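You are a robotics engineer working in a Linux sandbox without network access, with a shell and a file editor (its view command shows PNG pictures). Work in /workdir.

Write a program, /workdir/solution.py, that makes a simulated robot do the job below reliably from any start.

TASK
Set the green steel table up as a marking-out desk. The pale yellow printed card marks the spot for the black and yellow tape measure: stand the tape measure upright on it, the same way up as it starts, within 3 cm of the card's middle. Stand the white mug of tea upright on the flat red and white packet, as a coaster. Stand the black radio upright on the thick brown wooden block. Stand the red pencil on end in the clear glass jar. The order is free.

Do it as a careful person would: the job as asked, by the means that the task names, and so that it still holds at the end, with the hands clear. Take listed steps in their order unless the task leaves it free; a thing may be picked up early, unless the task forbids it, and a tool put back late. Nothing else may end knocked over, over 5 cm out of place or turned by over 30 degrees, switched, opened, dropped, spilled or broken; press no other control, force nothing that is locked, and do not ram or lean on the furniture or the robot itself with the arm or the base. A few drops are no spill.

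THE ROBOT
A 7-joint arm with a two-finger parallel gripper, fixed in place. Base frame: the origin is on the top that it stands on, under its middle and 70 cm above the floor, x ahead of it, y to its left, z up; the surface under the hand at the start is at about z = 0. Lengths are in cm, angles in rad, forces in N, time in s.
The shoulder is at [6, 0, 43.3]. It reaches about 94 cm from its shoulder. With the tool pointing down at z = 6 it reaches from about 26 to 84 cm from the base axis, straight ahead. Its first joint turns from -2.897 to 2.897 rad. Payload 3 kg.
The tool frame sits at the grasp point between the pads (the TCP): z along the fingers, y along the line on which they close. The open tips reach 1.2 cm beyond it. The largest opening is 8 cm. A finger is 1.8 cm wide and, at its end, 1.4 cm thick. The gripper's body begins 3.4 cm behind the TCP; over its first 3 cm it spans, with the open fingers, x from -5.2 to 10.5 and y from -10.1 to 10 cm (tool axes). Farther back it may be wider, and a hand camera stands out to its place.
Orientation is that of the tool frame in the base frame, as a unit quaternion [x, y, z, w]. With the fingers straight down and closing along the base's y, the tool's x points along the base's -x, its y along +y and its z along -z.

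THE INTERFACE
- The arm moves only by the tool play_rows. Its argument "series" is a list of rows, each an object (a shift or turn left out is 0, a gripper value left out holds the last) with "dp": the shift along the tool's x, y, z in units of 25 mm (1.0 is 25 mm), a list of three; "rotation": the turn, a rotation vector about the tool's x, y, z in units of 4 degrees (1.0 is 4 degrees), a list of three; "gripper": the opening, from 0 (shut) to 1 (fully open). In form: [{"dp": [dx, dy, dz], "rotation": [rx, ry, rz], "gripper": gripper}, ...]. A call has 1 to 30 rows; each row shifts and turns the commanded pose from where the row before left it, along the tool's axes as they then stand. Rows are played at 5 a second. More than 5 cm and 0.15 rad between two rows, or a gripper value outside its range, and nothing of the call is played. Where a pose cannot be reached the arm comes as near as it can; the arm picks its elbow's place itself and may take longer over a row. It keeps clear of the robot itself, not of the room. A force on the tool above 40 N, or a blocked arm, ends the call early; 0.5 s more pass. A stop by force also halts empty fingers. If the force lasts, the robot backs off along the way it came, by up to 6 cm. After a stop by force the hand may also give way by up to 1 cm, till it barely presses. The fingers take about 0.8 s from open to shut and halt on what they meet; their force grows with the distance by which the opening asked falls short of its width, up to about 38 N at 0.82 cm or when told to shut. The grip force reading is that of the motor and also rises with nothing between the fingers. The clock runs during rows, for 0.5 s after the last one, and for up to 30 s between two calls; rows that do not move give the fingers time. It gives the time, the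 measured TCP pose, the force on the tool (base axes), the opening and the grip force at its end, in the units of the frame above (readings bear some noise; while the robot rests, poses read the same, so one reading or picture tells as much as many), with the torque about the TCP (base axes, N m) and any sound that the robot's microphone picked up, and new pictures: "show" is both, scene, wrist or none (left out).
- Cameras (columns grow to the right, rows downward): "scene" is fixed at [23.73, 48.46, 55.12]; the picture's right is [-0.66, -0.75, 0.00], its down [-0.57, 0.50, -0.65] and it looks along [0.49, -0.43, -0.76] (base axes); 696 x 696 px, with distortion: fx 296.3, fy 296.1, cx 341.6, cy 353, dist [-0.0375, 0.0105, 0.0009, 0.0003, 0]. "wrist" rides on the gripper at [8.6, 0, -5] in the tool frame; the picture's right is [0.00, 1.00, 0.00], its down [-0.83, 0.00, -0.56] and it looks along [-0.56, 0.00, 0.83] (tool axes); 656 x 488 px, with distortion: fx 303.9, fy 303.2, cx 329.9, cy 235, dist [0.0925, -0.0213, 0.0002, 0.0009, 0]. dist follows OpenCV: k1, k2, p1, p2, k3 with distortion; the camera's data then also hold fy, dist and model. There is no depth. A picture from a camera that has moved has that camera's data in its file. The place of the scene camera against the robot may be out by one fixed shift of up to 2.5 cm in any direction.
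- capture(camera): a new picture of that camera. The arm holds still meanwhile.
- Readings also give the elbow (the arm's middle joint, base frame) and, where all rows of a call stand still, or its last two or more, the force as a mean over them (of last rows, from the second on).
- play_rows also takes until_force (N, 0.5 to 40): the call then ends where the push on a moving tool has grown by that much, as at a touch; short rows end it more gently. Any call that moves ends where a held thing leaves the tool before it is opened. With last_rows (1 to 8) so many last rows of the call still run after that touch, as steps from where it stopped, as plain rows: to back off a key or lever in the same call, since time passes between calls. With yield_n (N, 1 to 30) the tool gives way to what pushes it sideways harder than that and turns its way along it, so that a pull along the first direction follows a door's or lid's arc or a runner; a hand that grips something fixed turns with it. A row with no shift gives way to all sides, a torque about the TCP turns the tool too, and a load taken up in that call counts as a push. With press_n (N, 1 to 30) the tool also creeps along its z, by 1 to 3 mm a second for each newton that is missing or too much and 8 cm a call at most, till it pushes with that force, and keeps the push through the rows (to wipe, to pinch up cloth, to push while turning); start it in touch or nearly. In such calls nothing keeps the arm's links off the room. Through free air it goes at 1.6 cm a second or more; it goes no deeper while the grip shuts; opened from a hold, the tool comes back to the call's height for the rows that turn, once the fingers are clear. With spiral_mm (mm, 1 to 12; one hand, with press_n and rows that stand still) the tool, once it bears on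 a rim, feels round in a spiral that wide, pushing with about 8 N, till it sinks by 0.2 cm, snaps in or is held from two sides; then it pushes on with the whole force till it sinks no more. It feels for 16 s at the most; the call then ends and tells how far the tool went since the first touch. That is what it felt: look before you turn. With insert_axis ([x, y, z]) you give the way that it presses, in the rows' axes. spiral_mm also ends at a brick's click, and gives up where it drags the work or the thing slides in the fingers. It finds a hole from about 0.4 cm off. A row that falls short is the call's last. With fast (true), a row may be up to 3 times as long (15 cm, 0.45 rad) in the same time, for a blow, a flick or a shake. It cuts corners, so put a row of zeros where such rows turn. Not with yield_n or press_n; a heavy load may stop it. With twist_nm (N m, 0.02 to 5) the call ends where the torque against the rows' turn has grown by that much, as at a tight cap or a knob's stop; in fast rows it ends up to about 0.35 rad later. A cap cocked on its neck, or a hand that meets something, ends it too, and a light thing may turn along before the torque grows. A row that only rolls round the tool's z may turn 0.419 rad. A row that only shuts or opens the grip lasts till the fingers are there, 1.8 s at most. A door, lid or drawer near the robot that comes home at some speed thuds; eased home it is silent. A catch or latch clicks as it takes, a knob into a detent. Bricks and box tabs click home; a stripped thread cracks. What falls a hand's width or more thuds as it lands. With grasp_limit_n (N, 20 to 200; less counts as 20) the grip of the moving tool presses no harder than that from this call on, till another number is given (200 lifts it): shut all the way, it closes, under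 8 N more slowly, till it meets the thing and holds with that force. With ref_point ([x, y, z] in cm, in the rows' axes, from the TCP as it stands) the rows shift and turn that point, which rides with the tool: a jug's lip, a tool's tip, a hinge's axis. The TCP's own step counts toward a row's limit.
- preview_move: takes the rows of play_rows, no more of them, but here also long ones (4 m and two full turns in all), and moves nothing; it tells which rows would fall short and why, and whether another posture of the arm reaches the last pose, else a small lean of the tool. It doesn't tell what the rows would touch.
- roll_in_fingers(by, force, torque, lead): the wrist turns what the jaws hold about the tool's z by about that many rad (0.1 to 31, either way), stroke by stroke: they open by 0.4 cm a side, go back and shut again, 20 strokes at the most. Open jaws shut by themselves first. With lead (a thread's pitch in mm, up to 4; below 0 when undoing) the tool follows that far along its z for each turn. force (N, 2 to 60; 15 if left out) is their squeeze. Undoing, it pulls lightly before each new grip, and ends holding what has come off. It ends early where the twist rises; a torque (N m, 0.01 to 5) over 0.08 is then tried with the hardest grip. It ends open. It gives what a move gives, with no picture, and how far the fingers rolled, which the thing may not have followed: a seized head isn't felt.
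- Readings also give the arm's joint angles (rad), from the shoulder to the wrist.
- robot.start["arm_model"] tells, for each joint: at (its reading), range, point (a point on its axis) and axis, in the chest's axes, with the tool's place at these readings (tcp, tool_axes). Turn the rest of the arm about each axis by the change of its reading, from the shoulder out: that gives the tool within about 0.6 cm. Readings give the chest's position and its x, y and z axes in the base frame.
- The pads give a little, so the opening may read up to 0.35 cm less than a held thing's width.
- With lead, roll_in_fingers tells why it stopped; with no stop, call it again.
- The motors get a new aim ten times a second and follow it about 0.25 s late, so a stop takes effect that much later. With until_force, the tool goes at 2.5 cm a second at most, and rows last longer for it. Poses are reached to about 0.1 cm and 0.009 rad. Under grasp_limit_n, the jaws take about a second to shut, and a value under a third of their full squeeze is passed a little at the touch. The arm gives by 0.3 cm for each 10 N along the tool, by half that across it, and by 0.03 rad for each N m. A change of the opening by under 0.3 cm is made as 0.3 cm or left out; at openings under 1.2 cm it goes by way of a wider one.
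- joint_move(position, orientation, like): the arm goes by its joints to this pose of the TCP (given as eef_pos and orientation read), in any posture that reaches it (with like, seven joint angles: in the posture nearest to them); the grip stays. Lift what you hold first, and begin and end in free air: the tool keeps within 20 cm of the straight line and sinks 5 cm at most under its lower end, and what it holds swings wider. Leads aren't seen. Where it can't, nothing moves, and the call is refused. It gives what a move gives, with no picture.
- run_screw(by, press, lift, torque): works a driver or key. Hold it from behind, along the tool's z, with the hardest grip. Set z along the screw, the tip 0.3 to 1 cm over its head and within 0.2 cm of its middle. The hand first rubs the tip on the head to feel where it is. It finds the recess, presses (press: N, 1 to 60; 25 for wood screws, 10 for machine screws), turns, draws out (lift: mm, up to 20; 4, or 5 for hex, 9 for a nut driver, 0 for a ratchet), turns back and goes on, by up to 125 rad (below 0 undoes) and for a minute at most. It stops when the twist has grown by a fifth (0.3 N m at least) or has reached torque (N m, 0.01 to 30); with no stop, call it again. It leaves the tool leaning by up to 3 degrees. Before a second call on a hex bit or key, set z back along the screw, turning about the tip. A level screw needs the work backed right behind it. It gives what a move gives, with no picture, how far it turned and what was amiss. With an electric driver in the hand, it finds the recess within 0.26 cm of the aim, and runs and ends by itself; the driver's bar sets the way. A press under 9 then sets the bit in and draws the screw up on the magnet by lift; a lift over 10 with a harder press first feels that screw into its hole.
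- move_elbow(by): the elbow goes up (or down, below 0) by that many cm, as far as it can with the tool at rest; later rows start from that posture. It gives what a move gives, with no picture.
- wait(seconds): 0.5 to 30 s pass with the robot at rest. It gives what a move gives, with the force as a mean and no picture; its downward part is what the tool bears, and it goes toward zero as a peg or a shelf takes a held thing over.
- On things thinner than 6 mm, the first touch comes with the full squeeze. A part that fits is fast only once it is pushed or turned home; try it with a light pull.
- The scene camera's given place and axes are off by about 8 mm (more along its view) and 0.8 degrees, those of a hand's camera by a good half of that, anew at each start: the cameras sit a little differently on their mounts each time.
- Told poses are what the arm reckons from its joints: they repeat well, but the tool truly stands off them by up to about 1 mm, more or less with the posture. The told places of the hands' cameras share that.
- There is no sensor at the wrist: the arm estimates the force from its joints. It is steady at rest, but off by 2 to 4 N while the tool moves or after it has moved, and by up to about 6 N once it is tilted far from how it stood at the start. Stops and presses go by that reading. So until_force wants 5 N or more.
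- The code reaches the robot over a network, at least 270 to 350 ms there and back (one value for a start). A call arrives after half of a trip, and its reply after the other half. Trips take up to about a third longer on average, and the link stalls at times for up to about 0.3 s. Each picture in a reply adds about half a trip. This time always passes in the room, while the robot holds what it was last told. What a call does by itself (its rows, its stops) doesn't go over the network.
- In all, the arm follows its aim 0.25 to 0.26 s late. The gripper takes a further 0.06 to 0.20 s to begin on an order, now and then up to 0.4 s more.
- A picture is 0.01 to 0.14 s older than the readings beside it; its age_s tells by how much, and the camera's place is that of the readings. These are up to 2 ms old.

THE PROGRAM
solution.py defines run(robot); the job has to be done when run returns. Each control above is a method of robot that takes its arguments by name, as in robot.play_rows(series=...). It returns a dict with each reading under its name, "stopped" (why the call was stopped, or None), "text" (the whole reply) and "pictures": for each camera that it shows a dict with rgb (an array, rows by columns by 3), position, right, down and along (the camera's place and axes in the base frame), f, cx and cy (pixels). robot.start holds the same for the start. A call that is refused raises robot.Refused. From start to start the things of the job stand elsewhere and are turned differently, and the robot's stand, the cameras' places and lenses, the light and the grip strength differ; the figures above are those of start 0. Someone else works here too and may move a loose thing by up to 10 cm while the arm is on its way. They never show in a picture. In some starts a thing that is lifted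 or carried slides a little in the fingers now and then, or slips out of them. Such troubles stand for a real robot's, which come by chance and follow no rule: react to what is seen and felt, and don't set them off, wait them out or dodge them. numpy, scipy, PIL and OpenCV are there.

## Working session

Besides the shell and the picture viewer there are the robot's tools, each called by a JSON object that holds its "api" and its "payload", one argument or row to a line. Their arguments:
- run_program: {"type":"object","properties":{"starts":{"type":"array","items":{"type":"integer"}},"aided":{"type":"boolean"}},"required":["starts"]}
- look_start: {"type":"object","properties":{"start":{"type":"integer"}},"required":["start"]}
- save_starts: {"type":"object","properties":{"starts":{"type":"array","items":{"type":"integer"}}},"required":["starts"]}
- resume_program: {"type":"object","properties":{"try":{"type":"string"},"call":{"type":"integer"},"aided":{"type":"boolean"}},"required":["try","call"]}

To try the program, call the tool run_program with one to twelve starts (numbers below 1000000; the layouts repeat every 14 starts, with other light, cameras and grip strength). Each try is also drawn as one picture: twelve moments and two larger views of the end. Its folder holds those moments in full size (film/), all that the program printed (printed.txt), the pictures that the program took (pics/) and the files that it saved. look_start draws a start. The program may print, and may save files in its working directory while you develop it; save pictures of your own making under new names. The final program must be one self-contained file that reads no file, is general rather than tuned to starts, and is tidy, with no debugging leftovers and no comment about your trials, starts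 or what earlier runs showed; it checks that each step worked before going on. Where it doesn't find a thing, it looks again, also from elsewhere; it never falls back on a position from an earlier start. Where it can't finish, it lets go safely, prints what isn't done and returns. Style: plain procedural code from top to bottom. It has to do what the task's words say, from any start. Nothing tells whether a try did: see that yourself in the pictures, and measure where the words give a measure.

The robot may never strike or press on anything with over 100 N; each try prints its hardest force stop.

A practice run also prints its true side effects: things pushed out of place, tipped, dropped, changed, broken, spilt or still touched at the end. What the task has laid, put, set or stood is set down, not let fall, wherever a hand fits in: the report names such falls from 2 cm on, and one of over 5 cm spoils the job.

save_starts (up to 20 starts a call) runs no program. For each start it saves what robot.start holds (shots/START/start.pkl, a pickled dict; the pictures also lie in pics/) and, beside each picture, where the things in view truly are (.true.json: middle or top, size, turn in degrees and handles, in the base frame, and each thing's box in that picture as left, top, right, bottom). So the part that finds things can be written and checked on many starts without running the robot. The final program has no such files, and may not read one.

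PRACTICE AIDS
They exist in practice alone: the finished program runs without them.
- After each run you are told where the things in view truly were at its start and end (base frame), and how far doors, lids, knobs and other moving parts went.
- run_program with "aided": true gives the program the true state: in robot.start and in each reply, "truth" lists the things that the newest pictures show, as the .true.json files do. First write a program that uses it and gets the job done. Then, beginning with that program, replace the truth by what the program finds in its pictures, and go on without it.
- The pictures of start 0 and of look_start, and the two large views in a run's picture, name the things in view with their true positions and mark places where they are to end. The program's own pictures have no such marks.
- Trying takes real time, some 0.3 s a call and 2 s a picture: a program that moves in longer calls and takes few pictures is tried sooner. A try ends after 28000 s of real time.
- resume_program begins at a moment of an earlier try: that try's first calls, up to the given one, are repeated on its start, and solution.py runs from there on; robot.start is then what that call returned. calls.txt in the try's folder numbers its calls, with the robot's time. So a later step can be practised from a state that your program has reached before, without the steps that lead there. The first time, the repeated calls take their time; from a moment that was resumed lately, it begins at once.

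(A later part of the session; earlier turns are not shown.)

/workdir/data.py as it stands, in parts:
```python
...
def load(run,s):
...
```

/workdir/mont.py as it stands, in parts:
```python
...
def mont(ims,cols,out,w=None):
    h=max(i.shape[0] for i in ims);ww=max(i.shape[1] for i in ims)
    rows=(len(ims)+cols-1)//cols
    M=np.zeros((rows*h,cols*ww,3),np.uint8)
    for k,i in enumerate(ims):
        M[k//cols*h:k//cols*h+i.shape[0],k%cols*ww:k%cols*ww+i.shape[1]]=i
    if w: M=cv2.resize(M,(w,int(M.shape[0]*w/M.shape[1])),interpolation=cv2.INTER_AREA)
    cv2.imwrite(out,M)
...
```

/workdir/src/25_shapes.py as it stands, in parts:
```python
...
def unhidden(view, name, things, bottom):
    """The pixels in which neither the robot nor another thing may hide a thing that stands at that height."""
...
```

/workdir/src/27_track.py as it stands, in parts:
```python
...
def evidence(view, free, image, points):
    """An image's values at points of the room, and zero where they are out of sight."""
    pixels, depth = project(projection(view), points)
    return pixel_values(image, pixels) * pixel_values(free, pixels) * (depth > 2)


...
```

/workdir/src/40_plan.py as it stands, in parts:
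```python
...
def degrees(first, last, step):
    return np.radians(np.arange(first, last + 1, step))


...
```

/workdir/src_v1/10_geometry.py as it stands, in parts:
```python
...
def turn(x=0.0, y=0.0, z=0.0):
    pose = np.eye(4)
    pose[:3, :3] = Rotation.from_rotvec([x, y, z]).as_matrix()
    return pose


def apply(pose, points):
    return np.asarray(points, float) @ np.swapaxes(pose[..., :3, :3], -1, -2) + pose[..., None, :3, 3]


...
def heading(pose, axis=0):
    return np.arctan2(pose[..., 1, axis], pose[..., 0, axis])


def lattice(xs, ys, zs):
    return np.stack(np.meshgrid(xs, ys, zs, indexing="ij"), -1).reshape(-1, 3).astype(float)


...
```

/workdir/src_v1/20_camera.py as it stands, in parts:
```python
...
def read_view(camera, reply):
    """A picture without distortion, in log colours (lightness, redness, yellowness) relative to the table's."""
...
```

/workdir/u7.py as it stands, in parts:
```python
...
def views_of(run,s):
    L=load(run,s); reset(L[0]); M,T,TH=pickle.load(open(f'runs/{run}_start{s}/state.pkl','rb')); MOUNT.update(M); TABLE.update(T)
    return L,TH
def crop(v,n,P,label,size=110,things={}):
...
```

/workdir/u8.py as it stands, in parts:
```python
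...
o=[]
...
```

{"api": "run_program", "payload": {
  "starts": [8,3,5,12]
}}

```text
start 8: the program ran to its end; ended at 331 s after 119 calls; force stops 0; side effects: none; picture: runs/008_start8/film.png
truly, at the start (base frame, cm): tape measure middle [43.5, -46.8, 3.3], turned 0.0 degrees; job card middle [46.4, -33.1, 0.0], turned 154.0 degrees; mug middle [44.4, -57.1, 4.8], turned -3.0 degrees; disc packet middle [66.6, -54.9, 1.3], turned -130.0 degrees; radio middle [40.0, 7.6, 9.6], turned -41.0 degrees; timber offcut middle [69.6, 7.0, 3.0], turned 112.0 degrees; carpenter pencil middle [62.3, -35.7, 0.4], turned 45.0 degrees; brush jar top [56.2, -18.1, 0.4], turned -65.0 degrees; radio volume knob middle [40.5, 0.3, 5.6], turned to 0.0 degrees (shut 0.0, open 270.0); radio tuning knob middle [44.0, -2.8, 5.6], turned to 0.0 degrees (shut 0.0, open 270.0); brush jar middle [56.2, -18.1, 4.5], turned -65.0 degrees
truly, at the end (base frame, cm): tape measure middle [46.4, -33.1, 3.4], turned 4.0 degrees; job card middle [46.4, -33.1, 0.0], turned 154.0 degrees; mug middle [67.8, -55.6, 7.2], turned -26.0 degrees; disc packet middle [66.6, -54.9, 1.2], turned -130.0 degrees; radio middle [70.4, 7.3, 15.6], turned -68.0 degrees; timber offcut middle [69.6, 7.0, 3.0], turned 112.0 degrees; carpenter pencil middle [56.2, -18.0, 5.9], turned 134.0 degrees; brush jar top [56.2, -18.1, 0.4], turned -65.0 degrees; radio tuning knob middle [69.2, -3.8, 11.6], turned to 0.0 degrees (shut 0.0, open 270.0); brush jar middle [56.2, -18.1, 4.5], turned -65.0 degrees; radio volume knob middle [67.5, 0.5, 11.6], turned to 0.0 degrees (shut 0.0, open 270.0)
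truly, parts that move: radio volume knob turns from 0 (shut) to 270 (open) degrees: 0 at the start, 0 to 0 on the way, 0 at the end; radio tuning knob turns from 0 (shut) to 270 (open) degrees: 0 at the start, 0 to 0 on the way, 0 at the end

start 3: the program ran to its end; ended at 534 s after 179 calls; force stops 0; side effects: none; picture: runs/008_start3/film.png
truly, at the start (base frame, cm): tape measure middle [84.1, -10.9, 3.3], turned 45.0 degrees; job card middle [67.3, 8.3, 0.0], turned 53.0 degrees; mug middle [86.2, 9.4, 4.8], turned -49.0 degrees; disc packet middle [72.3, 30.9, 1.3], turned -155.0 degrees; radio middle [22.7, 23.7, 9.6], turned -98.0 degrees; timber offcut middle [39.5, 57.8, 3.0], turned -14.0 degrees; carpenter pencil middle [55.2, 17.5, 0.4], turned 92.0 degrees; brush jar top [55.6, 35.3, 0.4], turned -29.0 degrees; radio volume knob middle [16.9, 19.3, 5.6], turned to 0.0 degrees (shut 0.0, open 270.0); radio tuning knob middle [16.3, 14.6, 5.6], turned to 0.0 degrees (shut 0.0, open 270.0)
truly, at the end (base frame, cm): tape measure middle [67.5, 8.5, 3.4], turned 53.0 degrees; job card middle [67.3, 8.3, 0.0], turned 53.0 degrees; mug middle [73.8, 31.2, 7.2], turned 20.0 degrees; disc packet middle [72.4, 30.9, 1.2], turned -155.0 degrees; radio middle [39.9, 58.3, 15.6], turned -15.0 degrees; timber offcut middle [39.5, 57.8, 3.0], turned -14.0 degrees; carpenter pencil middle [65.0, 25.5, 0.4], turned 148.0 degrees; brush jar top [55.6, 35.3, 0.4], turned -29.0 degrees; brush jar middle [55.6, 35.3, 4.5], turned -29.0 degrees; radio tuning knob middle [48.1, 50.8, 11.6], turned to 0.0 degrees (shut 0.0, open 270.0); radio volume knob middle [43.6, 52.0, 11.6], turned to 0.0 degrees (shut 0.0, open 270.0)
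truly, parts that move: radio volume knob turns from 0 (shut) to 270 (open) degrees: 0 at the start, 0 to 0 on the way, 0 at the end; radio tuning knob turns from 0 (shut) to 270 (open) degrees: 0 at the start, 0 to 0 on the way, 0 at the end
Not done: the pencil is not seen standing in its place at the jar.

start 5: the program ran to its end; ended at 348 s after 129 calls; force stops 1, the hardest at 40 N; side effects: none; picture: runs/008_start5/film.png
truly, at the start (base frame, cm): tape measure middle [47.2, 16.6, 3.3], turned 0.0 degrees; job card middle [27.0, 30.7, 0.0], turned 92.0 degrees; mug middle [31.8, 10.3, 4.8], turned 14.0 degrees; disc packet middle [43.8, 37.6, 1.3], turned -118.0 degrees; radio middle [15.0, 75.9, 9.6], turned 0.0 degrees; timber offcut middle [47.0, 74.7, 3.0], turned 0.0 degrees; carpenter pencil middle [25.6, 43.9, 0.4], turned 165.0 degrees; brush jar top [38.5, 54.9, 0.4], turned 178.0 degrees
truly, at the end (base frame, cm): tape measure middle [27.1, 30.7, 3.4], turned 31.0 degrees; job card middle [27.0, 30.7, 0.0], turned 92.0 degrees; mug middle [45.6, 38.4, 7.2], turned 16.0 degrees; disc packet middle [43.8, 37.6, 1.2], turned -118.0 degrees; radio middle [47.7, 74.1, 15.6], turned 0.0 degrees; timber offcut middle [47.0, 74.7, 3.0], turned 0.0 degrees; carpenter pencil middle [39.5, 54.4, 5.6], turned -30.0 degrees; brush jar top [38.5, 54.9, 0.4], turned 178.0 degrees; radio volume knob middle [52.8, 68.9, 11.6], turned to 0.0 degrees (shut 0.0, open 270.0); brush jar middle [38.5, 54.9, 4.5], turned 178.0 degrees; radio tuning knob middle [57.5, 68.9, 11.6], turned to 0.0 degrees (shut 0.0, open 270.0)
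truly, parts that move: radio volume knob turns from 0 (shut) to 270 (open) degrees: 0 at the start, 0 to 0 on the way, 0 at the end; radio tuning knob turns from 0 (shut) to 270 (open) degrees: 0 at the start, 0 to 0 on the way, 0 at the end

start 12: the program ran to its end; ended at 425 s after 149 calls; force stops 0; side effects: none; picture: runs/008_start12/film.png
truly, at the start (base frame, cm): tape measure middle [21.9, -62.7, 3.3], turned 0.0 degrees; job card middle [25.3, -38.1, 0.0], turned 64.0 degrees; mug middle [44.3, -63.2, 4.8], turned -38.0 degrees; disc packet middle [44.6, -45.4, 1.3], turned 41.0 degrees; radio middle [29.0, 9.3, 9.6], turned -178.0 degrees; timber offcut middle [67.0, 12.7, 3.0], turned -38.0 degrees; carpenter pencil middle [46.2, -15.7, 0.4], turned 177.0 degrees; brush jar top [67.1, -27.8, 0.4], turned 115.0 degrees; brush jar middle [67.1, -27.8, 4.5], turned 115.0 degrees
truly, at the end (base frame, cm): tape measure middle [25.4, -38.1, 3.4], turned 4.0 degrees; job card middle [25.3, -38.1, 0.0], turned 64.0 degrees; mug middle [46.1, -46.1, 7.2], turned -18.0 degrees; disc packet middle [44.6, -45.4, 1.2], turned 41.0 degrees; radio middle [68.1, 12.1, 15.6], turned 145.0 degrees; timber offcut middle [67.0, 12.7, 3.0], turned -38.0 degrees; carpenter pencil middle [44.9, -24.3, 0.4], turned 177.0 degrees; brush jar top [67.1, -27.8, 0.4], turned 115.0 degrees
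truly, parts that move: radio volume knob turns from 0 (shut) to 270 (open) degrees: 0 at the start, 0 to 0 on the way, 0 at the end; radio tuning knob turns from 0 (shut) to 270 (open) degrees: 0 at the start, 0 to 0 on the way, 0 at the end
Not done: the pencil is not seen standing in its place at the jar.
```

```bash
cd /workdir && python3 rep.py 008 | cut -c1-3500
```

```text
3 : tape->card c0.7 dz0.00 OK | pencil->jar c2.8 nopick FAIL | pencil->jar c5.2 [#58 play_ 22  t193 [61.11, 22.71, 6.25] F [0.5, -0.4, -1.6] gap 0.0 stopped in row 20: the held thing left the tool] NOCARRY dz-4.47 LOST pencil LOST pencil FAIL | pencil->jar c5.3 [#75 play_ 14  t246 [61.24, 24.24, 13.56] F [0.5, 1.4, -0.7] gap 0.0 stopped in row 10: the held thing left the tool] NOCARRY dz3.00 LOST pencil LOST pencil FAIL | mug->packet c1.7 SLID 1.9 NOCARRY dz2.11 ANEW packet len8 [#97 play_ 18  t311 [74.67, 25.1, 13.83] F [2.2, 0.2, -0.6] gap 0.0 stopped in row 8: the held thing left the tool] NOCARRY dz2.23 LOST mug LOST mug FAIL | mug->packet c1.0 nopick FAIL | mug->packet c1.0 dz0.18 OK | radio->block c4.1 dz-0.18 OK | PLAN NONE of 0 pencil->None c6.6 nopick FAIL | PLAN NONE of 0 pencil->None c7.9 {track(side) mug sure q0.65 s0.88 (71.6 28.5 2.5 y39)} nopick FAIL | mug->packet c0.8 nopick OK | PLAN NONE of 0 PLAN NONE of 0 FAIL | PLAN NONE of 0 PLAN NONE of 0 FAIL | PLAN NONE of 0 PLAN NONE of 0 FAIL | PLAN NONE of 0 PLAN NONE of 0 FAIL | PLAN NONE of 0 PLAN NONE of 0 FAIL |
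5 : tape->card c0.4 dz-0.04 OK | pencil->jar c2.9 {track pencil UNSURE q0.00 s1.11 (25.6 43.9 0.0 y165)} nopick FAIL | pencil->jar c4.5 [#60 play_ 10  t179 [12.63, 45.21, 1.37] F [-0.3, 0.6, 2.3] gap 3.57 stopped in row 8: the force on the tool passed its limit at 40 N (the readings are from after the stop) stops so far: 1, t] {LOCATE pencil False} dz0.13 OK | mug->packet c3.4 dz0.11 OK | radio->block c5.8 dz-0.27 OK |
8 : mug->packet c2.2 SLID 0.5 SLID 0.5 dz0.56 OK | tape->card c0.4 dz0.00 OK | pencil->jar c3.1 nopick FAIL | pencil->jar c2.7 {LOCATE pencil False} dz0.23 OK | radio->block c1.4 dz-0.23 OK |
12 : mug->packet c1.8 dz0.15 OK | tape->card c0.4 dz0.00 OK | pencil->jar c3.3 nopick FAIL | pencil->jar c3.0 nopick FAIL | pencil->jar c3.0 nopick FAIL | radio->block c7.8 dz0.83 OK | pencil->jar c3.2 nopick FAIL | pencil->jar c3.0 nopick FAIL | pencil->jar c3.2 nopick FAIL | pencil->jar c3.0 nopick FAIL | pencil->jar c3.2 nopick FAIL | pencil->jar c3.0 nopick FAIL | pencil->jar c3.2 nopick FAIL |
```

```bash
cd /workdir && grep -n "pencil->jar" runs/008_start12/dev.txt | head -3; awk '/PLAN pencil/{c++} c==1||c==2' runs/008_start12/dev.txt | cut -c1-220 | head -50
```

```text
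91:PLAN pencil->jar c3.3 g[4.5 0.  1.4] ax[-0.09  0.   -1.  ] lift11 place(67.1 -26.8 10.4 y-90)
106:PLAN pencil->jar c3.0 g[4.7 0.  1.5] ax[-0.26  0.   -0.97] lift11 place(66.5 -28.7 10.6 y-120)
114:PLAN pencil->jar c3.0 g[4.7 0.  1.5] ax[-0.26  0.   -0.97] lift11 place(66.5 -28.7 10.6 y-120)
PLAN pencil->jar c3.3 g[4.5 0.  1.4] ax[-0.09  0.   -1.  ] lift11 place(67.1 -26.8 10.4 y-90)
   #62 play_ 14  t188 [41.23, -15.45, 10.34] F [-2.7, 1.2, 2.2] gap 3.6 q [-0.5, 0.4, 0.1, 2.7, 0.3, -0.1, -0.6]
   #63 play_ 1 both t189 [41.22, -15.45, 10.35] F [-2.5, 1.1, 2.3] gap 3.6 q [-0.5, 0.4, 0.1, 2.7, 0.3, -0.1, -0.6]
  track pencil sure q1.00 s1.00 (46.2 -15.7 0.0 y177)
   #64 play_ 6  t192 [41.54, -15.45, 6.37] F [-2.6, 1.7, 2.9] gap 3.6 q [-0.5, 0.6, 0.2, 2.7, 0.3, -0.2, -0.6]
   #65 play_ 1 both t193 [41.53, -15.44, 6.37] F [-2.5, 1.9, 2.8] gap 3.6 q [-0.5, 0.6, 0.2, 2.7, 0.3, -0.2, -0.6]
  track pencil sure q1.00 s1.00 (46.2 -15.7 0.0 y177)
   #66 play_ 6  t196 [41.77, -15.44, 2.19] F [-1.8, -0.7, 2.0] gap 3.6 q [-0.5, 0.7, 0.2, 2.6, 0.3, -0.3, -0.6]
   #67 play_ 1 both t198 [41.75, -15.44, 2.18] F [-1.4, -0.9, 1.5] gap 3.6 q [-0.5, 0.7, 0.2, 2.6, 0.3, -0.3, -0.6]
  LOCATE pencil True (42.4 -24.1 0.0 y-3)
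  track pencil sure q0.00 s1.00 (42.4 -24.1 0.0 y-3)
PICK pencil False
JOB pencil try 1 in_place False cpu 79
   #68 play_ 19  t209 [44.32, -17.04, 39.99] F [0.6, 0.6, -2.0] gap 3.6 q [-0.4, -0.4, -0.1, 2.6, 0.0, 0.9, -0.4]
   #69 joint 0  t211 [50.39, -24.61, 39.96] F [-3.4, 1.5, 1.0] gap 3.6 q [-0.4, 0.0, -0.1, 2.1, -0.1, 1.3, -0.4]
PLAN pencil->jar c3.0 g[4.7 0.  1.5] ax[-0.26  0.   -0.97] lift11 place(66.5 -28.7 10.6 y-120)
   #71 play_ 14  t215 [48.22, -24.41, 10.47] F [-1.9, -0.7, 0.2] gap 3.6 q [-0.5, 0.6, -0.0, 2.2, -0.2, 0.6, -0.3]
   #72 play_ 1 both t216 [48.23, -24.4, 10.47] F [-2.0, -1.0, 0.4] gap 3.6 q [-0.5, 0.6, -0.0, 2.2, -0.2, 0.6, -0.3]
  track pencil sure q1.00 s2.00 (44.8 -24.2 0.0 y-3)
PICK pencil False
JOB pencil try 2 in_place False cpu 85
   #73 play_ 16  t228 [50.29, -24.52, 40.04] F [-2.0, 0.5, -1.9] gap 3.6 q [-0.4, 0.0, -0.0, 2.1, -0.1, 1.3, -0.4]
   #74 joint 0  t229 [52.73, -24.69, 40.0] F [-3.1, 0.4, 0.9] gap 3.6 q [-0.4, 0.1, -0.0, 2.0, -0.1, 1.3, -0.4]
```

```bash
cd /workdir && awk '/PLAN pencil/{c++} c==1||c==2' runs/008_start5/dev.txt | cut -c1-260 | head -60
```

```text
PLAN pencil->jar c2.9 g[4.7 0.  1.5] ax[-0.26  0.   -0.97] lift11 place(39.3 54.3 10.6 y-45)
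   #43 play_ 14  t132 [19.99, 45.42, 10.46] F [-1.5, 0.7, 0.6] gap 3.57 q [1.4, 0.5, -0.1, 2.4, -0.7, 0.3, -0.9]
   #44 play_ 1 both t133 [19.99, 45.41, 10.46] F [-1.4, 0.8, 0.8] gap 3.57 q [1.4, 0.5, -0.1, 2.4, -0.7, 0.3, -0.9]
  track pencil sure q0.99 s1.81 (25.6 43.9 0.0 y165)
   #45 play_ 6  t136 [20.61, 45.21, 6.46] F [-1.5, 0.6, 2.0] gap 3.57 q [1.4, 0.6, -0.1, 2.3, -0.8, 0.3, -0.8]
   #46 play_ 1 both t137 [20.6, 45.21, 6.46] F [-1.5, 0.6, 2.0] gap 3.57 q [1.4, 0.6, -0.1, 2.3, -0.8, 0.3, -0.8]
  track pencil sure q0.99 s1.66 (25.6 43.9 0.0 y165)
   #47 play_ 6  t140 [21.18, 45.08, 2.32] F [0.7, 1.3, 2.3] gap 3.57 q [1.4, 0.8, -0.2, 2.2, -0.8, 0.2, -0.8]
   #48 play_ 1 both t141 [21.18, 45.06, 2.33] F [0.7, 1.2, 2.3] gap 3.57 q [1.4, 0.8, -0.2, 2.2, -0.8, 0.2, -0.8]
  track pencil UNSURE q0.00 s1.11 (25.6 43.9 0.0 y165)
PICK pencil False
JOB pencil try 1 in_place False cpu 55
   #49 play_ 19  t157 [17.98, 45.91, 40.0] F [-1.5, -0.9, 0.9] gap 3.57 q [1.3, -0.2, 0.1, 2.3, -0.3, 1.0, -1.3]
   #50 joint 0  t158 [27.47, 41.47, 39.96] F [-2.5, 0.6, 0.5] gap 3.57 q [1.1, -0.1, 0.0, 2.3, -0.2, 1.1, -1.0]
   #51 play_ 1 both t160 [27.43, 41.49, 39.95] F [-2.5, 0.7, 0.5] gap 3.57 q [1.1, -0.1, 0.0, 2.3, -0.2, 1.1, -1.0]
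  LOCATE pencil True (17.1 44.1 0.0 y165)
  track pencil sure q0.05 s1.59 (17.1 44.1 0.0 y165)
   #52 joint 0  t163 [10.48, 45.86, 39.99] F [1.1, 0.7, 1.7] gap 3.57 q [1.5, -0.2, 0.1, 2.4, -0.2, 1.0, -1.3]
PLAN pencil->jar c4.5 g[4.6 0.  1.4] ax[-0.17  0.   -0.98] lift11 place(39.4 54.5 10.5 y-30)
   #54 play_ 14  t167 [11.89, 45.49, 10.43] F [-0.1, -0.7, 2.7] gap 3.57 q [1.5, 0.5, -0.1, 2.4, -0.5, 0.3, -0.9]
   #55 play_ 1 both t168 [11.89, 45.5, 10.42] F [0.0, -0.6, 2.3] gap 3.57 q [1.5, 0.5, -0.1, 2.4, -0.5, 0.3, -0.9]
  track pencil sure q0.99 s1.41 (17.1 44.1 0.0 y165)
   #56 play_ 6  t171 [12.22, 45.35, 6.45] F [0.9, -0.3, 2.6] gap 3.57 q [1.5, 0.6, -0.1, 2.4, -0.6, 0.2, -0.9]
   #57 play_ 1 both t172 [12.22, 45.35, 6.46] F [0.9, -0.3, 2.7] gap 3.57 q [1.5, 0.6, -0.1, 2.4, -0.6, 0.2, -0.9]
  track pencil sure q0.99 s1.34 (17.1 44.1 0.0 y165)
   #58 play_ 6  t175 [12.66, 45.23, 2.27] F [-0.6, 0.0, 1.1] gap 3.57 q [1.6, 0.7, -0.2, 2.3, -0.6, 0.1, -0.9]
   #59 play_ 1 both t176 [12.66, 45.23, 2.29] F [-0.7, 0.1, 1.1] gap 3.57 q [1.6, 0.7, -0.2, 2.3, -0.6, 0.1, -0.9]
  track pencil sure q0.99 s1.16 (17.2 44.1 0.0 y165)
   #60 play_ 10  t179 [12.63, 45.21, 1.37] F [-0.3, 0.6, 2.3] gap 3.57 q [1.6, 0.8, -0.2, 2.3, -0.6, 0.1, -0.9] stopped in row 8: the force on the tool passed its limit at 40 N (the readings are from after the stop) stops so far: 1, the hardest at 40 N
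   #61 play_ 2  t180 [12.65, 45.21, 1.48] F [0.0, 0.9, 1.4] gap 3.57 q [1.6, 0.8, -0.2, 2.3, -0.6, 0.1, -0.9] stops so far: 1, the hardest at 40 N
   #62 play_ 3  t182 [12.63, 45.21, 1.59] F [-0.3, 1.0, 1.3] gap 1.18 q [1.6, 0.8, -0.2, 2.3, -0.6, 0.1, -0.9] stops so far: 1, the hardest at 40 N
PICK pencil True
   #63 play_ 3  t184 [12.63, 45.21, 2.94] F [2.0, 1.5, -0.2] gap 1.18 q [1.5, 0.7, -0.1, 2.3, -0.6, 0.1, -0.9] stops so far: 1, the hardest at 40 N
   #64 play_ 28  t190 [32.69, 50.81, 11.35] F [-1.3, -3.4, 1.6] gap 1.18 q [-0.1, 1.3, 1.0, 1.9, -0.1, 0.8, -2.0] stops so far: 1, the hardest at 40 N
   #65 play_ 14  t194 [32.68, 50.84, 20.83] F [-1.4, -1.5, 0.0] gap 1.18 q [-0.2, 1.1, 1.1, 2.0, -0.0, 0.9, -1.9] stops so far: 1, the hardest at 40 N
   #66 play_ 1 both t195 [32.67, 50.85, 20.82] F [-1.3, -1.5, 0.0] gap 1.18 q [-0.2, 1.1, 1.1, 2.0, -0.0, 0.9, -1.9] stops so far: 1, the hardest at 40 N
  track jar sure q0.00 s0.00 (38.5 55.1 0.0 y0)
   #67 play_ 10  t198 [39.38, 54.54, 21.04] F [-1.3, -1.5, 2.4] gap 1.18 q [-0.1, 1.5, 1.1, 1.5, 0.1, 1.2, -2.0] stops so far: 1, the hardest at 40 N
   #68 play_ 1 both t199 [39.4, 54.55, 21.08] F [-1.4, -1.3, 2.1] gap 1.18 q [-0.1, 1.5, 1.1, 1.5, 0.1, 1.2, -2.0] stops so far: 1, the hardest at 40 N
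  track jar sure q0.00 s0.00 (38.5 55.1 0.0 y0)
   #69 play_ 10  t204 [39.41, 54.56, 12.67] F [-2.1, -1.9, 3.6] gap 1.18 q [0.0, 1.5, 1.0, 1.4, 0.2, 1.2, -2.1] stops so far: 1, the hardest at 40 N
   #70 play_ 24  t208 [39.39, 54.57, 10.6] F [-1.5, -0.9, 3.7] gap 1.18 q [0.1, 1.5, 0.9, 1.3, 0.3, 1.2, -2.2] stopped in row 18: the force on the tool changed by as much as was asked stops so far: 1, the hardest at 40 N
   #71 play_ 1 both t209 [39.39, 54.57, 10.6] F [-1.5, -0.8, 3.6] gap 1.18 q [0.1, 1.5, 0.9, 1.3, 0.3, 1.2, -2.2] stops so far: 1, the hardest at 40 N
  LOCATE pencil False 
  track jar sure q0.00 s0.00 (38.5 55.1 0.0 y0)
CARRY pencil->jar True dz 0.13
   #72 play_ 3  t212 [39.35, 54.58, 10.6] F [-1.3, -0.6, 2.1] gap 3.57 q [0.1, 1.5, 0.9, 1.3, 0.3, 1.2, -2.2] stops so far: 1, the hardest at 40 N
   #73 play_ 7  t215 [41.61, 53.28, 13.78] F [-4.1, -1.4, 1.2] gap 3.57 q [0.0, 1.5, 0.9, 1.4, 0.3, 1.3, -2.1] stops so far: 1, the hardest at 40 N
   #74 play_ 18  t219 [50.3, 48.15, 39.89] F [0.4, -2.4, 0.2] gap 3.57 q [-0.1, 1.1, 1.1, 1.3, 0.4, 1.6, -1.9] stops so far: 1, the hardest at 40 N
   #75 joint 0  t222 [39.61, 52.67, 40.02] F [-0.4, 1.1, -1.8] gap 3.57 q [1.0, 0.3, 0.0, 1.7, -0.2, 1.2, -1.0] stops so far: 1, the hardest at 40 N
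   #76 play_ 1 both t223 [39.61, 52.67, 40.0] F [-0.5, 1.1, -1.9] gap 3.57 q [1.0, 0.3, 0.0, 1.7, -0.2, 1.2, -1.0] stops so far: 1, the hardest at 40 N
  LOCATE pencil True (38.9 54.4 5.7 y-63)
  track pencil sure q0.00 s0.00 (38.9 54.4 5.7 y-63)
JOB pencil try 2 in_place True cpu 68
   #77 joint 0  t231 [44.31, 17.18, 39.98] F [0.3, 1.6, 1.1] gap 3.57 q [0.4, -0.3, -0.0, 2.4, 0.2, 1.1, -2.3] stops so far: 1, the hardest at 40 N
PLAN mug->packet c3.4 g[2.7 2.6 7.6] ax[-0.12  0.12 -0.98] lift5 place(45.7 41.0 10.1 y-28)
   #79 play_ 13  t235 [32.83, 12.75, 16.55] F [-1.1, -2.0, 2.7] gap 3.19 q [0.5, 0.0, -0.0, 2.9, 0.5, 0.3, -2.6] stops so far: 1, the hardest at 40 N
   #80 play_ 1 both t236 [32.83, 12.76, 16.58] F [-1.2, -2.1, 2.7] gap 3.19 q [0.5, 0.0, -0.0, 2.9, 0.5, 0.3, -2.6] stops so far: 1, the hardest at 40 N
  track mug sure q0.85 s1.56 (30.1 9.9 0.0 y15)
   #81 play_ 6  t239 [32.42, 12.95, 11.77] F [0.1, -2.3, 0.9] gap 3.19 q [0.4, 0.3, 0.1, 2.9, 0.9, 0.2, -2.9] stops so far: 1, the hardest at 40 N
```

```bash
cd /workdir && awk '/PLAN pencil/{c++} c==3||c==4||c==5' runs/008_start12/dev.txt | cut -c1-150 | grep -v "joint\|play_ [0-9][0-9] " | head -50
```

```text
PLAN pencil->jar c3.0 g[4.7 0.  1.5] ax[-0.26  0.   -0.97] lift11 place(66.5 -28.7 10.6 y-120)
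   #77 play_ 1 both t234 [50.6, -24.57, 10.47] F [-1.6, 0.1, -0.3] gap 3.6 q [-0.4, 0.6, -0.0, 2.1, -0.1, 0.6, -0.3]
  track pencil sure q1.00 s2.00 (44.8 -24.2 0.0 y-3)
   #78 play_ 6  t238 [50.04, -24.55, 6.53] F [-1.2, 0.7, 0.5] gap 3.6 q [-0.4, 0.7, -0.0, 2.1, -0.1, 0.6, -0.3]
   #79 play_ 1 both t239 [50.04, -24.55, 6.54] F [-1.4, 0.7, 0.2] gap 3.6 q [-0.4, 0.7, -0.0, 2.1, -0.1, 0.6, -0.3]
  track pencil sure q1.00 s1.78 (44.9 -24.3 0.0 y177)
PICK pencil False
JOB pencil try 3 in_place False cpu 93
PLAN radio->block c7.8 g[ 1.5 -0.2 17.8] ax[-0.17 -0.25 -0.95] lift8 place(68.0 11.7 23.8 y139)
   #84 play_ 1 both t258 [31.04, 10.38, 26.7] F [-1.8, 0.5, 0.4] gap 3.6 q [0.4, -0.4, 0.0, 2.9, -0.2, 0.9, 0.6]
  track radio sure q0.83 s1.33 (28.9 9.4 0.0 y3)
   #85 play_ 6  t261 [30.71, 9.84, 21.95] F [-1.0, 1.0, -0.1] gap 3.6 q [0.4, -0.2, 0.0, 3.0, -0.2, 0.7, 0.6]
   #86 play_ 1 both t262 [30.71, 9.85, 21.96] F [-1.1, 1.0, 0.1] gap 3.6 q [0.4, -0.2, 0.0, 3.0, -0.2, 0.7, 0.6]
  track radio sure q0.81 s1.22 (29.0 9.3 0.0 y2)
   #87 play_ 6  t266 [30.46, 9.21, 17.8] F [-2.0, -0.7, 2.1] gap 3.6 q [0.4, -0.1, 0.0, 3.0, -0.4, 0.5, 0.7]
   #88 play_ 1 both t267 [30.46, 9.21, 17.81] F [-2.0, -0.8, 2.1] gap 3.6 q [0.4, -0.1, 0.0, 3.0, -0.4, 0.5, 0.7]
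  track radio sure q0.89 s0.89 (29.0 9.3 0.0 y3)
   #89 play_ 3  t270 [30.46, 9.21, 17.81] F [-1.3, -1.4, 2.2] gap 1.19 q [0.4, -0.1, 0.0, 3.0, -0.4, 0.5, 0.7]
PICK radio True
   #90 play_ 4  t271 [30.45, 9.19, 19.32] F [-2.6, 0.7, -11.3] gap 1.19 q [0.4, -0.1, 0.0, 3.0, -0.3, 0.6, 0.7]
   #94 play_ 1 both t283 [57.08, -3.52, 25.85] F [-2.1, 1.0, -10.9] gap 1.19 q [0.1, 0.3, -0.1, 2.1, -0.1, 1.0, 0.5]
  track block sure q0.99 s0.33 (66.8 12.9 0.0 y142)
   #96 play_ 1 both t289 [67.92, 11.63, 25.88] F [-1.8, -1.1, -11.1] gap 1.19 q [0.2, 0.6, -0.1, 1.6, 0.0, 1.3, 0.9]
  track block sure q1.00 s0.61 (67.1 12.8 0.0 y141)
   #97 play_ 2  t291 [68.14, 11.72, 25.82] F [-0.7, -0.2, -11.7] gap 1.19 q [0.2, 0.6, -0.1, 1.6, 0.0, 1.3, 0.9]
   #99 play_ 7  t296 [68.19, 11.65, 24.62] F [1.9, -0.1, -6.1] gap 1.19 q [0.2, 0.6, -0.1, 1.6, 0.0, 1.2, 0.9] stopped in row 6: the force on the tool
   #100 play_ 1 both t297 [68.1, 11.71, 24.62] F [2.2, -0.1, -7.1] gap 1.19 q [0.2, 0.6, -0.1, 1.6, 0.0, 1.2, 0.9]
  track block sure q1.00 s0.56 (67.1 12.8 0.0 y141)
CARRY radio->block True dz 0.83
   #101 play_ 3  t299 [68.08, 11.78, 24.64] F [2.3, 0.1, 2.1] gap 1.91 q [0.2, 0.6, -0.1, 1.6, -0.0, 1.2, 0.9]
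   #102 play_ 3  t300 [68.07, 11.78, 24.63] F [1.5, -0.6, 1.9] gap 3.6 q [0.2, 0.6, -0.1, 1.6, -0.0, 1.2, 0.9]
   #103 play_ 7  t303 [68.7, 11.96, 28.79] F [-2.0, -1.4, -0.9] gap 3.6 q [0.2, 0.6, -0.1, 1.5, -0.0, 1.3, 0.9]
   #104 play_ 8  t306 [70.01, 12.33, 40.03] F [-0.5, -0.1, -2.5] gap 3.6 q [0.2, 0.6, -0.1, 1.3, -0.0, 1.6, 0.9]
   #106 play_ 1 both t309 [63.99, 12.14, 40.03] F [1.7, -0.3, 1.1] gap 3.6 q [0.2, 0.3, 0.0, 1.7, 0.0, 1.3, 0.0]
  track radio sure q0.84 s1.95 (68.0 12.1 6.0 y-35)
JOB radio try 1 in_place True cpu 102
PLAN pencil->jar c3.2 g[4.6 0.  1.4] ax[-0.17  0.   -0.98] lift11 place(66.8 -26.7 10.5 y-75)
   #110 play_ 1 both t319 [39.55, -23.96, 10.46] F [-1.4, 1.1, 0.6] gap 3.6 q [-0.9, 0.5, 0.4, 2.6, 1.0, -0.1, -1.5]
  track pencil sure q1.00 s1.00 (45.0 -24.3 0.0 y177)
   #111 play_ 6  t322 [40.11, -24.04, 6.38] F [-1.9, 0.6, 2.1] gap 3.6 q [-1.0, 0.7, 0.5, 2.5, 1.0, -0.2, -1.5]
   #112 play_ 1 both t323 [40.11, -24.02, 6.45] F [-2.3, 0.4, 1.9] gap 3.6 q [-1.0, 0.7, 0.5, 2.5, 1.0, -0.2, -1.5]
  track pencil sure q1.00 s1.00 (45.0 -24.3 0.0 y-3)
PICK pencil False
JOB pencil try 4 in_place False cpu 104
PLAN pencil->jar c3.0 g[4.7 0.  1.5] ax[-0.26  0.   -0.97] lift11 place(66.5 -28.7 10.6 y-120)
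   #117 play_ 1 both t338 [50.85, -24.67, 10.48] F [-2.6, 0.8, 1.8] gap 3.6 q [-0.5, 0.6, -0.0, 2.1, -0.1, 0.7, -0.3]
  track pencil sure q1.00 s2.00 (44.9 -24.3 0.0 y177)
PICK pencil False
JOB pencil try 5 in_place False cpu 106
```

```bash
cd /workdir && awk '/PLAN pencil/{c++} c>=2' runs/008_start3/dev.txt | sed 's/ q \[[^]]*\]//; s/play_ //' | cut -c1-150 | grep -v " joint\| 1 both\| 1 wrist" | head -150
```

```text
PLAN pencil->jar c5.2 g[-4.8  0.   1.6] ax[ 0.42 -0.   -0.91] lift11 place(56.5 34.8 10.7 y-30)
   #48 14  t171 [61.72, 17.54, 10.45] F [0.9, 0.4, -0.7] gap 3.6
  track pencil sure q1.00 s1.92 (61.8 24.4 0.0 y90)
   #50 6  t175 [61.86, 18.68, 6.46] F [1.0, -0.3, -0.1] gap 3.6
  track pencil sure q1.00 s1.55 (61.8 24.4 0.0 y90)
   #52 6  t179 [61.83, 19.59, 2.4] F [0.5, 0.2, -0.1] gap 3.6
  track pencil sure q1.00 s1.30 (61.8 24.4 0.0 y90)
   #54 10  t184 [61.77, 19.59, 1.41] F [0.5, 0.6, 0.2] gap 3.6 stopped in row 9: the force on the tool changed by as much as was asked
   #55 2  t185 [61.8, 19.62, 1.52] F [0.7, 1.6, -1.2] gap 3.6
   #56 3  t187 [61.77, 19.63, 1.58] F [0.9, 1.2, -0.9] gap 1.23
PICK pencil True
   #57 4  t189 [61.85, 19.57, 3.16] F [1.0, 0.4, -1.9] gap 1.23
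   #58 22  t193 [61.11, 22.71, 6.25] F [0.5, -0.4, -1.6] gap 0.0 stopped in row 20: the held thing left the tool
CARRY pencil->jar False dz -4.47
LOST pencil
LOST pencil
   #59 18  t198 [61.97, 21.79, 39.97] F [0.7, 1.5, -1.1] gap 0.0
  LOCATE pencil True (58.8 25.0 0.0 y135)
  track pencil sure q0.72 s2.00 (58.8 25.0 0.0 y135)
JOB pencil try 2 in_place False cpu 88
PLAN pencil->jar c5.3 g[-4.7  0.   1.5] ax[ 0.26 -0.   -0.97] lift11 place(56.3 34.6 10.6 y-45)
   #64 14  t221 [62.88, 20.87, 10.44] F [1.2, 1.0, 0.0] gap 3.6
  track pencil sure q1.00 s1.64 (58.8 25.1 0.0 y135)
   #66 6  t226 [62.46, 21.36, 6.4] F [1.3, 1.1, -0.1] gap 3.6
  track pencil sure q1.00 s1.38 (58.8 25.1 0.0 y135)
   #68 6  t230 [62.05, 21.75, 2.25] F [1.7, 1.1, 0.8] gap 3.6
  track pencil sure q0.99 s1.08 (58.7 25.2 0.0 y135)
   #70 10  t234 [62.13, 21.76, 1.32] F [0.9, 1.9, 0.2] gap 3.6 stopped in row 10: the force on the tool changed by as much as was asked
   #71 2  t236 [62.08, 21.76, 1.46] F [0.9, 0.7, -0.1] gap 3.6
   #72 3  t237 [62.08, 21.76, 1.45] F [0.7, 1.0, 0.1] gap 1.23
PICK pencil True
   #73 4  t239 [62.13, 21.76, 3.0] F [1.3, 0.7, -2.4] gap 1.23
   #74 16  t243 [61.2, 24.22, 5.88] F [2.3, 0.7, -0.8] gap 1.23
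   #75 14  t246 [61.24, 24.24, 13.56] F [0.5, 1.4, -0.7] gap 0.0 stopped in row 10: the held thing left the tool
CARRY pencil->jar False dz 3.00
LOST pencil
LOST pencil
   #76 15  t250 [61.05, 24.23, 39.98] F [1.3, 0.8, -1.6] gap 0.0
  LOCATE pencil True (64.6 25.0 0.0 y152)
  track pencil sure q0.27 s2.00 (64.6 25.0 0.0 y152)
JOB pencil try 3 in_place False cpu 103
  track mug sure q0.97 s2.00 (85.0 10.9 0.0 y-48)
PLAN mug->packet c1.7 g[-1.9 -3.2  7.2] ax[-0.  0. -1.] lift5 place(69.5 28.5 9.7 y-50)
   #83 13  t279 [81.34, 10.05, 16.27] F [1.1, 1.8, 0.6] gap 3.2
  track mug sure q0.88 s1.73 (85.0 10.7 0.0 y-48)
   #85 6  t284 [81.26, 10.02, 11.45] F [0.8, 1.6, 1.8] gap 3.2
  track mug sure q0.88 s1.38 (84.9 10.8 0.0 y-48)
   #87 6  t288 [81.26, 9.95, 7.14] F [0.7, 1.7, 0.8] gap 3.2
  track mug sure q0.85 s0.81 (85.0 10.8 0.0 y-51)
   #89 3  t292 [81.3, 9.99, 7.23] F [0.4, 2.2, 0.8] gap 0.45
PICK mug True
   #90 4  t294 [81.24, 9.98, 8.68] F [1.6, 0.7, -5.2] gap 0.45
   #91 9  t296 [75.99, 19.85, 8.89] F [4.5, -1.8, -1.2] gap 0.47
   #92 6  t298 [75.88, 19.86, 11.84] F [0.1, 0.6, -6.3] gap 0.45
  track packet sure q0.94 s1.08 (72.4 30.8 0.0 y24)
SLID 1.9
CARRY mug->packet False dz 2.11
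ANEW packet len8
   #94 4  t302 [75.98, 19.88, 13.7] F [0.8, 1.0, -5.9] gap 0.45
  track packet sure q0.95 s1.11 (72.3 30.8 0.0 y24)
   #96 18  t309 [75.01, 23.67, 13.71] F [1.3, 1.0, -5.4] gap 0.45
   #97 18  t311 [74.67, 25.1, 13.83] F [2.2, 0.2, -0.6] gap 0.0 stopped in row 8: the held thing left the tool
CARRY mug->packet False dz 2.23
LOST mug
LOST mug
   #98 16  t315 [67.9, 22.62, 39.98] F [1.0, 1.3, -0.6] gap 0.0
  LOCATE mug True (75.1 27.1 2.5 y-177)
  track mug sure q0.09 s1.55 (75.1 27.1 2.5 y-177)
JOB mug try 1 in_place False cpu 120
PLAN mug->packet c1.0 g[2.7 2.7 7.2] ax[ 0. -0. -1.] lift5 place(70.1 27.8 9.7 y-36)
   #103 11  t342 [72.43, 24.18, 18.7] F [1.2, 0.4, 1.3] gap 3.2
  track mug sure q0.82 s1.69 (75.1 27.0 2.5 y15)
PICK mug False
JOB mug try 2 in_place False cpu 135
   #105 12  t362 [67.95, 22.62, 40.06] F [1.2, 1.0, -1.9] gap 3.2
PLAN mug->packet c1.0 g[-3.6 -1.   7.2] ax[-0.  0. -1.] lift5 place(69.4 28.5 9.7 y-51)
   #108 11  t367 [71.75, 25.1, 18.69] F [0.6, 0.7, 0.8] gap 3.2
  track mug sure q0.82 s1.61 (75.1 27.0 2.5 y15)
   #110 6  t372 [71.83, 25.16, 13.85] F [-0.1, 1.8, 1.5] gap 3.2
  track mug sure q0.84 s1.22 (75.1 27.0 2.5 y15)
   #112 6  t376 [71.85, 25.1, 9.73] F [1.5, 1.1, 0.2] gap 3.2
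  track mug sure q0.78 s0.75 (75.2 27.1 2.5 y12)
   #114 3  t379 [71.86, 25.16, 9.79] F [1.4, 1.8, 1.0] gap 0.55
PICK mug True
   #115 4  t381 [71.8, 25.12, 11.74] F [1.4, 0.5, -5.5] gap 0.53
  track packet sure q0.92 s1.00 (72.3 30.9 0.0 y25)
   #117 5  t384 [69.35, 28.51, 11.79] F [1.5, -0.1, -3.7] gap 0.53
  track packet sure q0.94 s1.06 (72.2 30.9 0.0 y25)
   #119 2  t387 [69.24, 28.51, 11.84] F [1.8, 0.1, -5.0] gap 0.53
   #120 23  t391 [69.27, 28.49, 9.88] F [0.9, 1.4, -1.7] gap 0.53 stopped in row 16: the force on the tool changed by as much as was asked
  track packet sure q0.92 s1.05 (72.2 30.9 0.0 y25)
CARRY mug->packet True dz 0.18
   #122 3  t395 [69.29, 28.5, 9.88] F [1.6, 1.9, -0.7] gap 3.23
   #123 7  t397 [69.28, 28.57, 14.06] F [1.0, 0.8, -0.8] gap 3.23
   #124 15  t401 [66.19, 27.19, 39.98] F [2.3, 0.4, -0.7] gap 3.23
  track mug sure q0.77 s2.00 (72.0 30.5 2.5 y21)
JOB mug try 3 in_place True cpu 151
PLAN radio->block c4.1 g[ 0.   0.1 17.3] ax[-0.09  0.09 -0.99] lift8 place(39.4 57.5 23.3 y-14)
   #129 10  t416 [22.95, 24.0, 26.25] F [1.2, 1.5, 0.4] gap 3.62
  track radio sure q0.90 s1.11 (22.5 23.5 0.0 y83)
   #131 6  t420 [22.59, 23.59, 21.43] F [-0.1, 1.7, 1.3] gap 3.62
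  track radio sure q0.88 s0.89 (22.5 23.4 0.0 y83)
   #133 6  t425 [22.35, 23.52, 17.27] F [1.5, 2.1, 1.1] gap 3.62
  track radio sure q0.85 s0.69 (22.5 23.4 0.0 y83)
   #135 3  t429 [22.32, 23.45, 17.11] F [0.9, -0.8, -5.6] gap 0.0
PICK radio True
   #136 4  t431 [22.34, 23.41, 18.51] F [1.1, 1.0, -12.9] gap 0.0
   #137 13  t434 [29.35, 35.84, 18.41] F [1.3, 0.7, -10.9] gap 0.0
   #138 10  t437 [29.4, 35.85, 25.02] F [1.1, 1.0, -12.7] gap 0.0
  track block sure q0.97 s1.44 (39.4 57.6 0.0 y166)
   #140 21  t444 [39.35, 57.49, 25.03] F [0.7, 0.5, -9.8] gap 0.0
  track block sure q0.00 s0.00 (39.4 57.6 0.0 y166)
   #142 2  t446 [39.37, 57.49, 25.06] F [0.4, 0.5, -9.8] gap 0.0
   #143 23  t450 [39.48, 57.52, 23.12] F [2.9, 2.5, -0.2] gap 0.0 stopped in row 16: the force on the tool changed by as much as was asked
  track block sure q0.00 s0.00 (39.4 57.6 0.0 y166)
CARRY radio->block True dz -0.18
   #146 3  t455 [39.39, 57.48, 23.12] F [2.2, 1.0, 0.7] gap 1.9
   #147 2  t456 [39.39, 57.44, 23.13] F [2.1, 1.8, -3.5] gap 1.93
   #148 3  t459 [39.4, 57.48, 23.12] F [1.2, 1.3, 1.1] gap 3.62
   #149 7  t461 [39.26, 57.67, 27.51] F [1.4, 0.9, -0.7] gap 3.62
   #150 9  t464 [38.48, 57.28, 39.98] F [1.7, 1.7, -1.6] gap 3.62
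  track radio sure q0.93 s0.98 (39.7 58.2 6.0 y166)
JOB radio try 1 in_place True cpu 158
  track jar sure q0.62 s2.00 (55.4 35.4 0.0 y0)
PLAN NONE of 0
PLAN pencil->None c6.6 g[2.8 0.  2. ] ax[-0.26 -0.2  -0.94] lift4 place(58.0 20.2 2.0 y14)
   #157 13  t479 [60.68, 26.04, 10.94] F [0.6, 1.2, 2.3] gap 3.62
  track pencil sure q1.00 s0.98 (64.6 25.0 0.0 y152)
   #159 6  t484 [61.52, 26.22, 7.01] F [0.9, 1.7, 1.4] gap 3.62
  track pencil sure q1.00 s1.00 (64.6 25.0 0.0 y152)
   #161 6  t488 [62.13, 26.28, 2.82] F [0.9, 0.7, 2.6] gap 3.62
  track pencil sure q1.00 s1.00 (64.6 25.0 0.0 y152)
   #163 10  t492 [62.13, 26.32, 1.96] F [-0.6, 1.8, 1.9] gap 3.6 stopped in row 9: the force on the tool changed by as much as was asked
   #164 2  t493 [62.13, 26.31, 2.06] F [0.4, 1.1, 0.7] gap 3.62
   #165 3  t495 [62.14, 26.31, 2.08] F [0.3, 0.2, 1.2] gap 0.0
   #166 3  t497 [62.14, 26.31, 2.07] F [0.5, 0.2, 0.6] gap 3.6
PICK pencil False
JOB pencil try 4 in_place False cpu 161
   #167 19  t502 [57.99, 25.59, 40.0] F [0.4, 0.7, 0.3] gap 3.6
  track pencil sure q1.00 s1.69 (64.9 25.5 0.0 y148)
PLAN NONE of 0
PLAN pencil->None c7.9 g[2.8 0.  2. ] ax[-0.26 -0.2  -0.94] lift4 place(58.2 20.9 2.0 y10)
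   #172 13  t512 [61.09, 26.85, 10.96] F [0.3, 1.1, 2.5] gap 3.6
  LOCATE mug True (71.6 28.5 2.5 y39)
  track(side) mug sure q0.65 s0.88 (71.6 28.5 2.5 y39)
  track pencil sure q1.00 s0.97 (64.9 25.6 0.0 y148)
PICK pencil False
JOB pencil try 5 in_place False cpu 163
   #174 16  t522 [58.35, 26.58, 40.06] F [0.3, 0.9, -0.5] gap 3.6
PLAN mug->packet c0.8 g[-1.9  3.2  7.2] ax[ 0.  0. -1.] lift5 place(68.5 31.3 9.7 y-95)
```

```bash
cd /workdir && cat u7.py && cat > u14.py <<'E'
import pickle,glob,sys,numpy as np
for run in sys.argv[1:]:
  for f in sorted(glob.glob(f'runs/{run}_start*/log.pkl')):
    L=pickle.load(open(f,'rb')); R=[r for n,k,r in L if 'joint angles' in r]
    q=np.array([r['joint angles'] for r in R]); e=np.array([r['elbow'] for r in R])
    i=np.abs(q[:,2]).argmax()
    touch=[round(r['eef_pos'][2],2) for n,k,r in L if k.get('until_force')==6 and r.get('stopped')]
    print(f.split('/')[1],'max q3 %.2f at'%q[i,2],R[i].get('n'),'elbow',e[i],'min elbow z',e[:,2].min(),'touch',touch)
E
python3 u14.py 007 008
```

```text
from lib import *
def views_of(run,s):
    L=load(run,s); reset(L[0]); M,T,TH=pickle.load(open(f'runs/{run}_start{s}/state.pkl','rb')); MOUNT.update(M); TABLE.update(T)
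    return L,TH
def crop(v,n,P,label,size=110,things={}):
    px,dep=project(projection(v),apply(P,np.vstack([BODY[n],PARTS.get(n,BODY[n])])))
    c=(px.max(0)+px.min(0))/2; h=max(np.ptp(px,axis=0).max()*.75,25); px=px[:len(BODY[n])]
    if dep.min()<2 or not(0<c[0]<v['free'].shape[1] and 0<c[1]<v['free'].shape[0]): return None
    A=np.float32([[size/h,0,size-c[0]*size/h],[0,size/h,size-c[1]*size/h]])
    a=cv2.warpAffine(show(v)//np.where(v['free']>0,1,2).astype(np.uint8)[...,None],A,(2*size,2*size),flags=cv2.INTER_CUBIC)
    b=cv2.cvtColor(cv2.warpAffine(((likeness(v,n)+1)*127).astype(np.uint8),A,(2*size,2*size)),cv2.COLOR_GRAY2BGR)
    cv2.polylines(b,[cv2.convexHull((px@A[:,:2].T+A[:,2]).astype(np.int32))],True,(255,0,255))
    cv2.putText(b,label,(3,14),0,.5,(0,255,0)); return np.vstack([a,b])
if __name__=='__main__':
  o=[]
  for s,J in ((3,shift(55.6,35.3)),(5,shift(38.5,54.9))):
    L,TH=views_of('007',s); oo=[]
    for r in L:
        for cam in r.get('pictures') or ():
            v=read_view(cam,r); T=r.get('things') or {}; P,q,sight=fit('jar',J,[v],T)
            if sight>.5 and q<.55: oo.append(crop(v,'jar',J,'%d #%d %s q%.2f'%(s,r.get('n',0),cam[0],q)))
    oo=[x for x in oo if x is not None]; print(s,len(oo)); o+=oo[::max(1,len(oo)//8)][:8]
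  mont(o,8,'v/a.png')
007_start0 max q3 0.34 at 34 elbow [35.31 -7.38 55.71] min elbow z 44.98 touch [1.38]
007_start2 max q3 -0.55 at 77 elbow [10.19 22.5  66.6 ] min elbow z 35.81 touch [1.42]
007_start3 max q3 1.31 at 179 elbow [ 19.3  -10.9   71.09] min elbow z 42.99 touch [1.32, 1.35, 1.27, 1.29, 1.28]
007_start4 max q3 -1.94 at 72 elbow [15.31 27.59 58.09] min elbow z 34.21 touch [1.41]
007_start5 max q3 0.48 at 59 elbow [32.28  9.5  60.31] min elbow z 47.2 touch [1.43]
007_start7 max q3 0.55 at 102 elbow [ 33.6  -13.5   54.41] min elbow z 46.69 touch [1.62]
007_start8 max q3 0.69 at 82 elbow [ 18.69 -25.7   58.9 ] min elbow z 48.78 touch [1.44]
008_start12 max q3 0.49 at 148 elbow [ 23.   -19.31  63.41] min elbow z 52.59 touch []
008_start3 max q3 0.41 at 98 elbow [25.    3.28 69.7 ] min elbow z 43.09 touch [1.41, 1.32, 1.96]
008_start5 max q3 1.13 at 67 elbow [38.4   4.4  43.32] min elbow z 39.9 touch [1.37]
008_start8 max q3 0.92 at 89 elbow [ 16.68 -27.6   57.09] min elbow z 45.21 touch [1.45]
```

```bash
cd /workdir && cat > u15.py <<'E'
from u7 import *
L,TH=views_of('008',12); o=[]
for r in L:
    if r.get('n') in (63,65,77,79,110,112,117):
        for cam in r['pictures']:
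            v=read_view(cam,r); P=r['things']['pencil']
            turned=np.array([P,P@turn(z=np.pi)]); free=unhidden(v,'pencil',r['things'],0)
            tips = apply(turned, lattice((5.75, 5.95), (-0.15, 0.15), (0.4,)))
            sc=evidence(v, free, v["colour"] @ np.float32([1, 2, 0]) - 0.15, tips).sum(1)
            c=crop(v,'pencil',P,'#%d %s y%.0f %s'%(r['n'],cam[0],np.degrees(heading(P)),sc.round(1)))
            if c is not None: o.append(c[:220] if 0 else c)
mont(o,7,'v/a.png')
E
python3 u15.py
```

```text
(no output)
```

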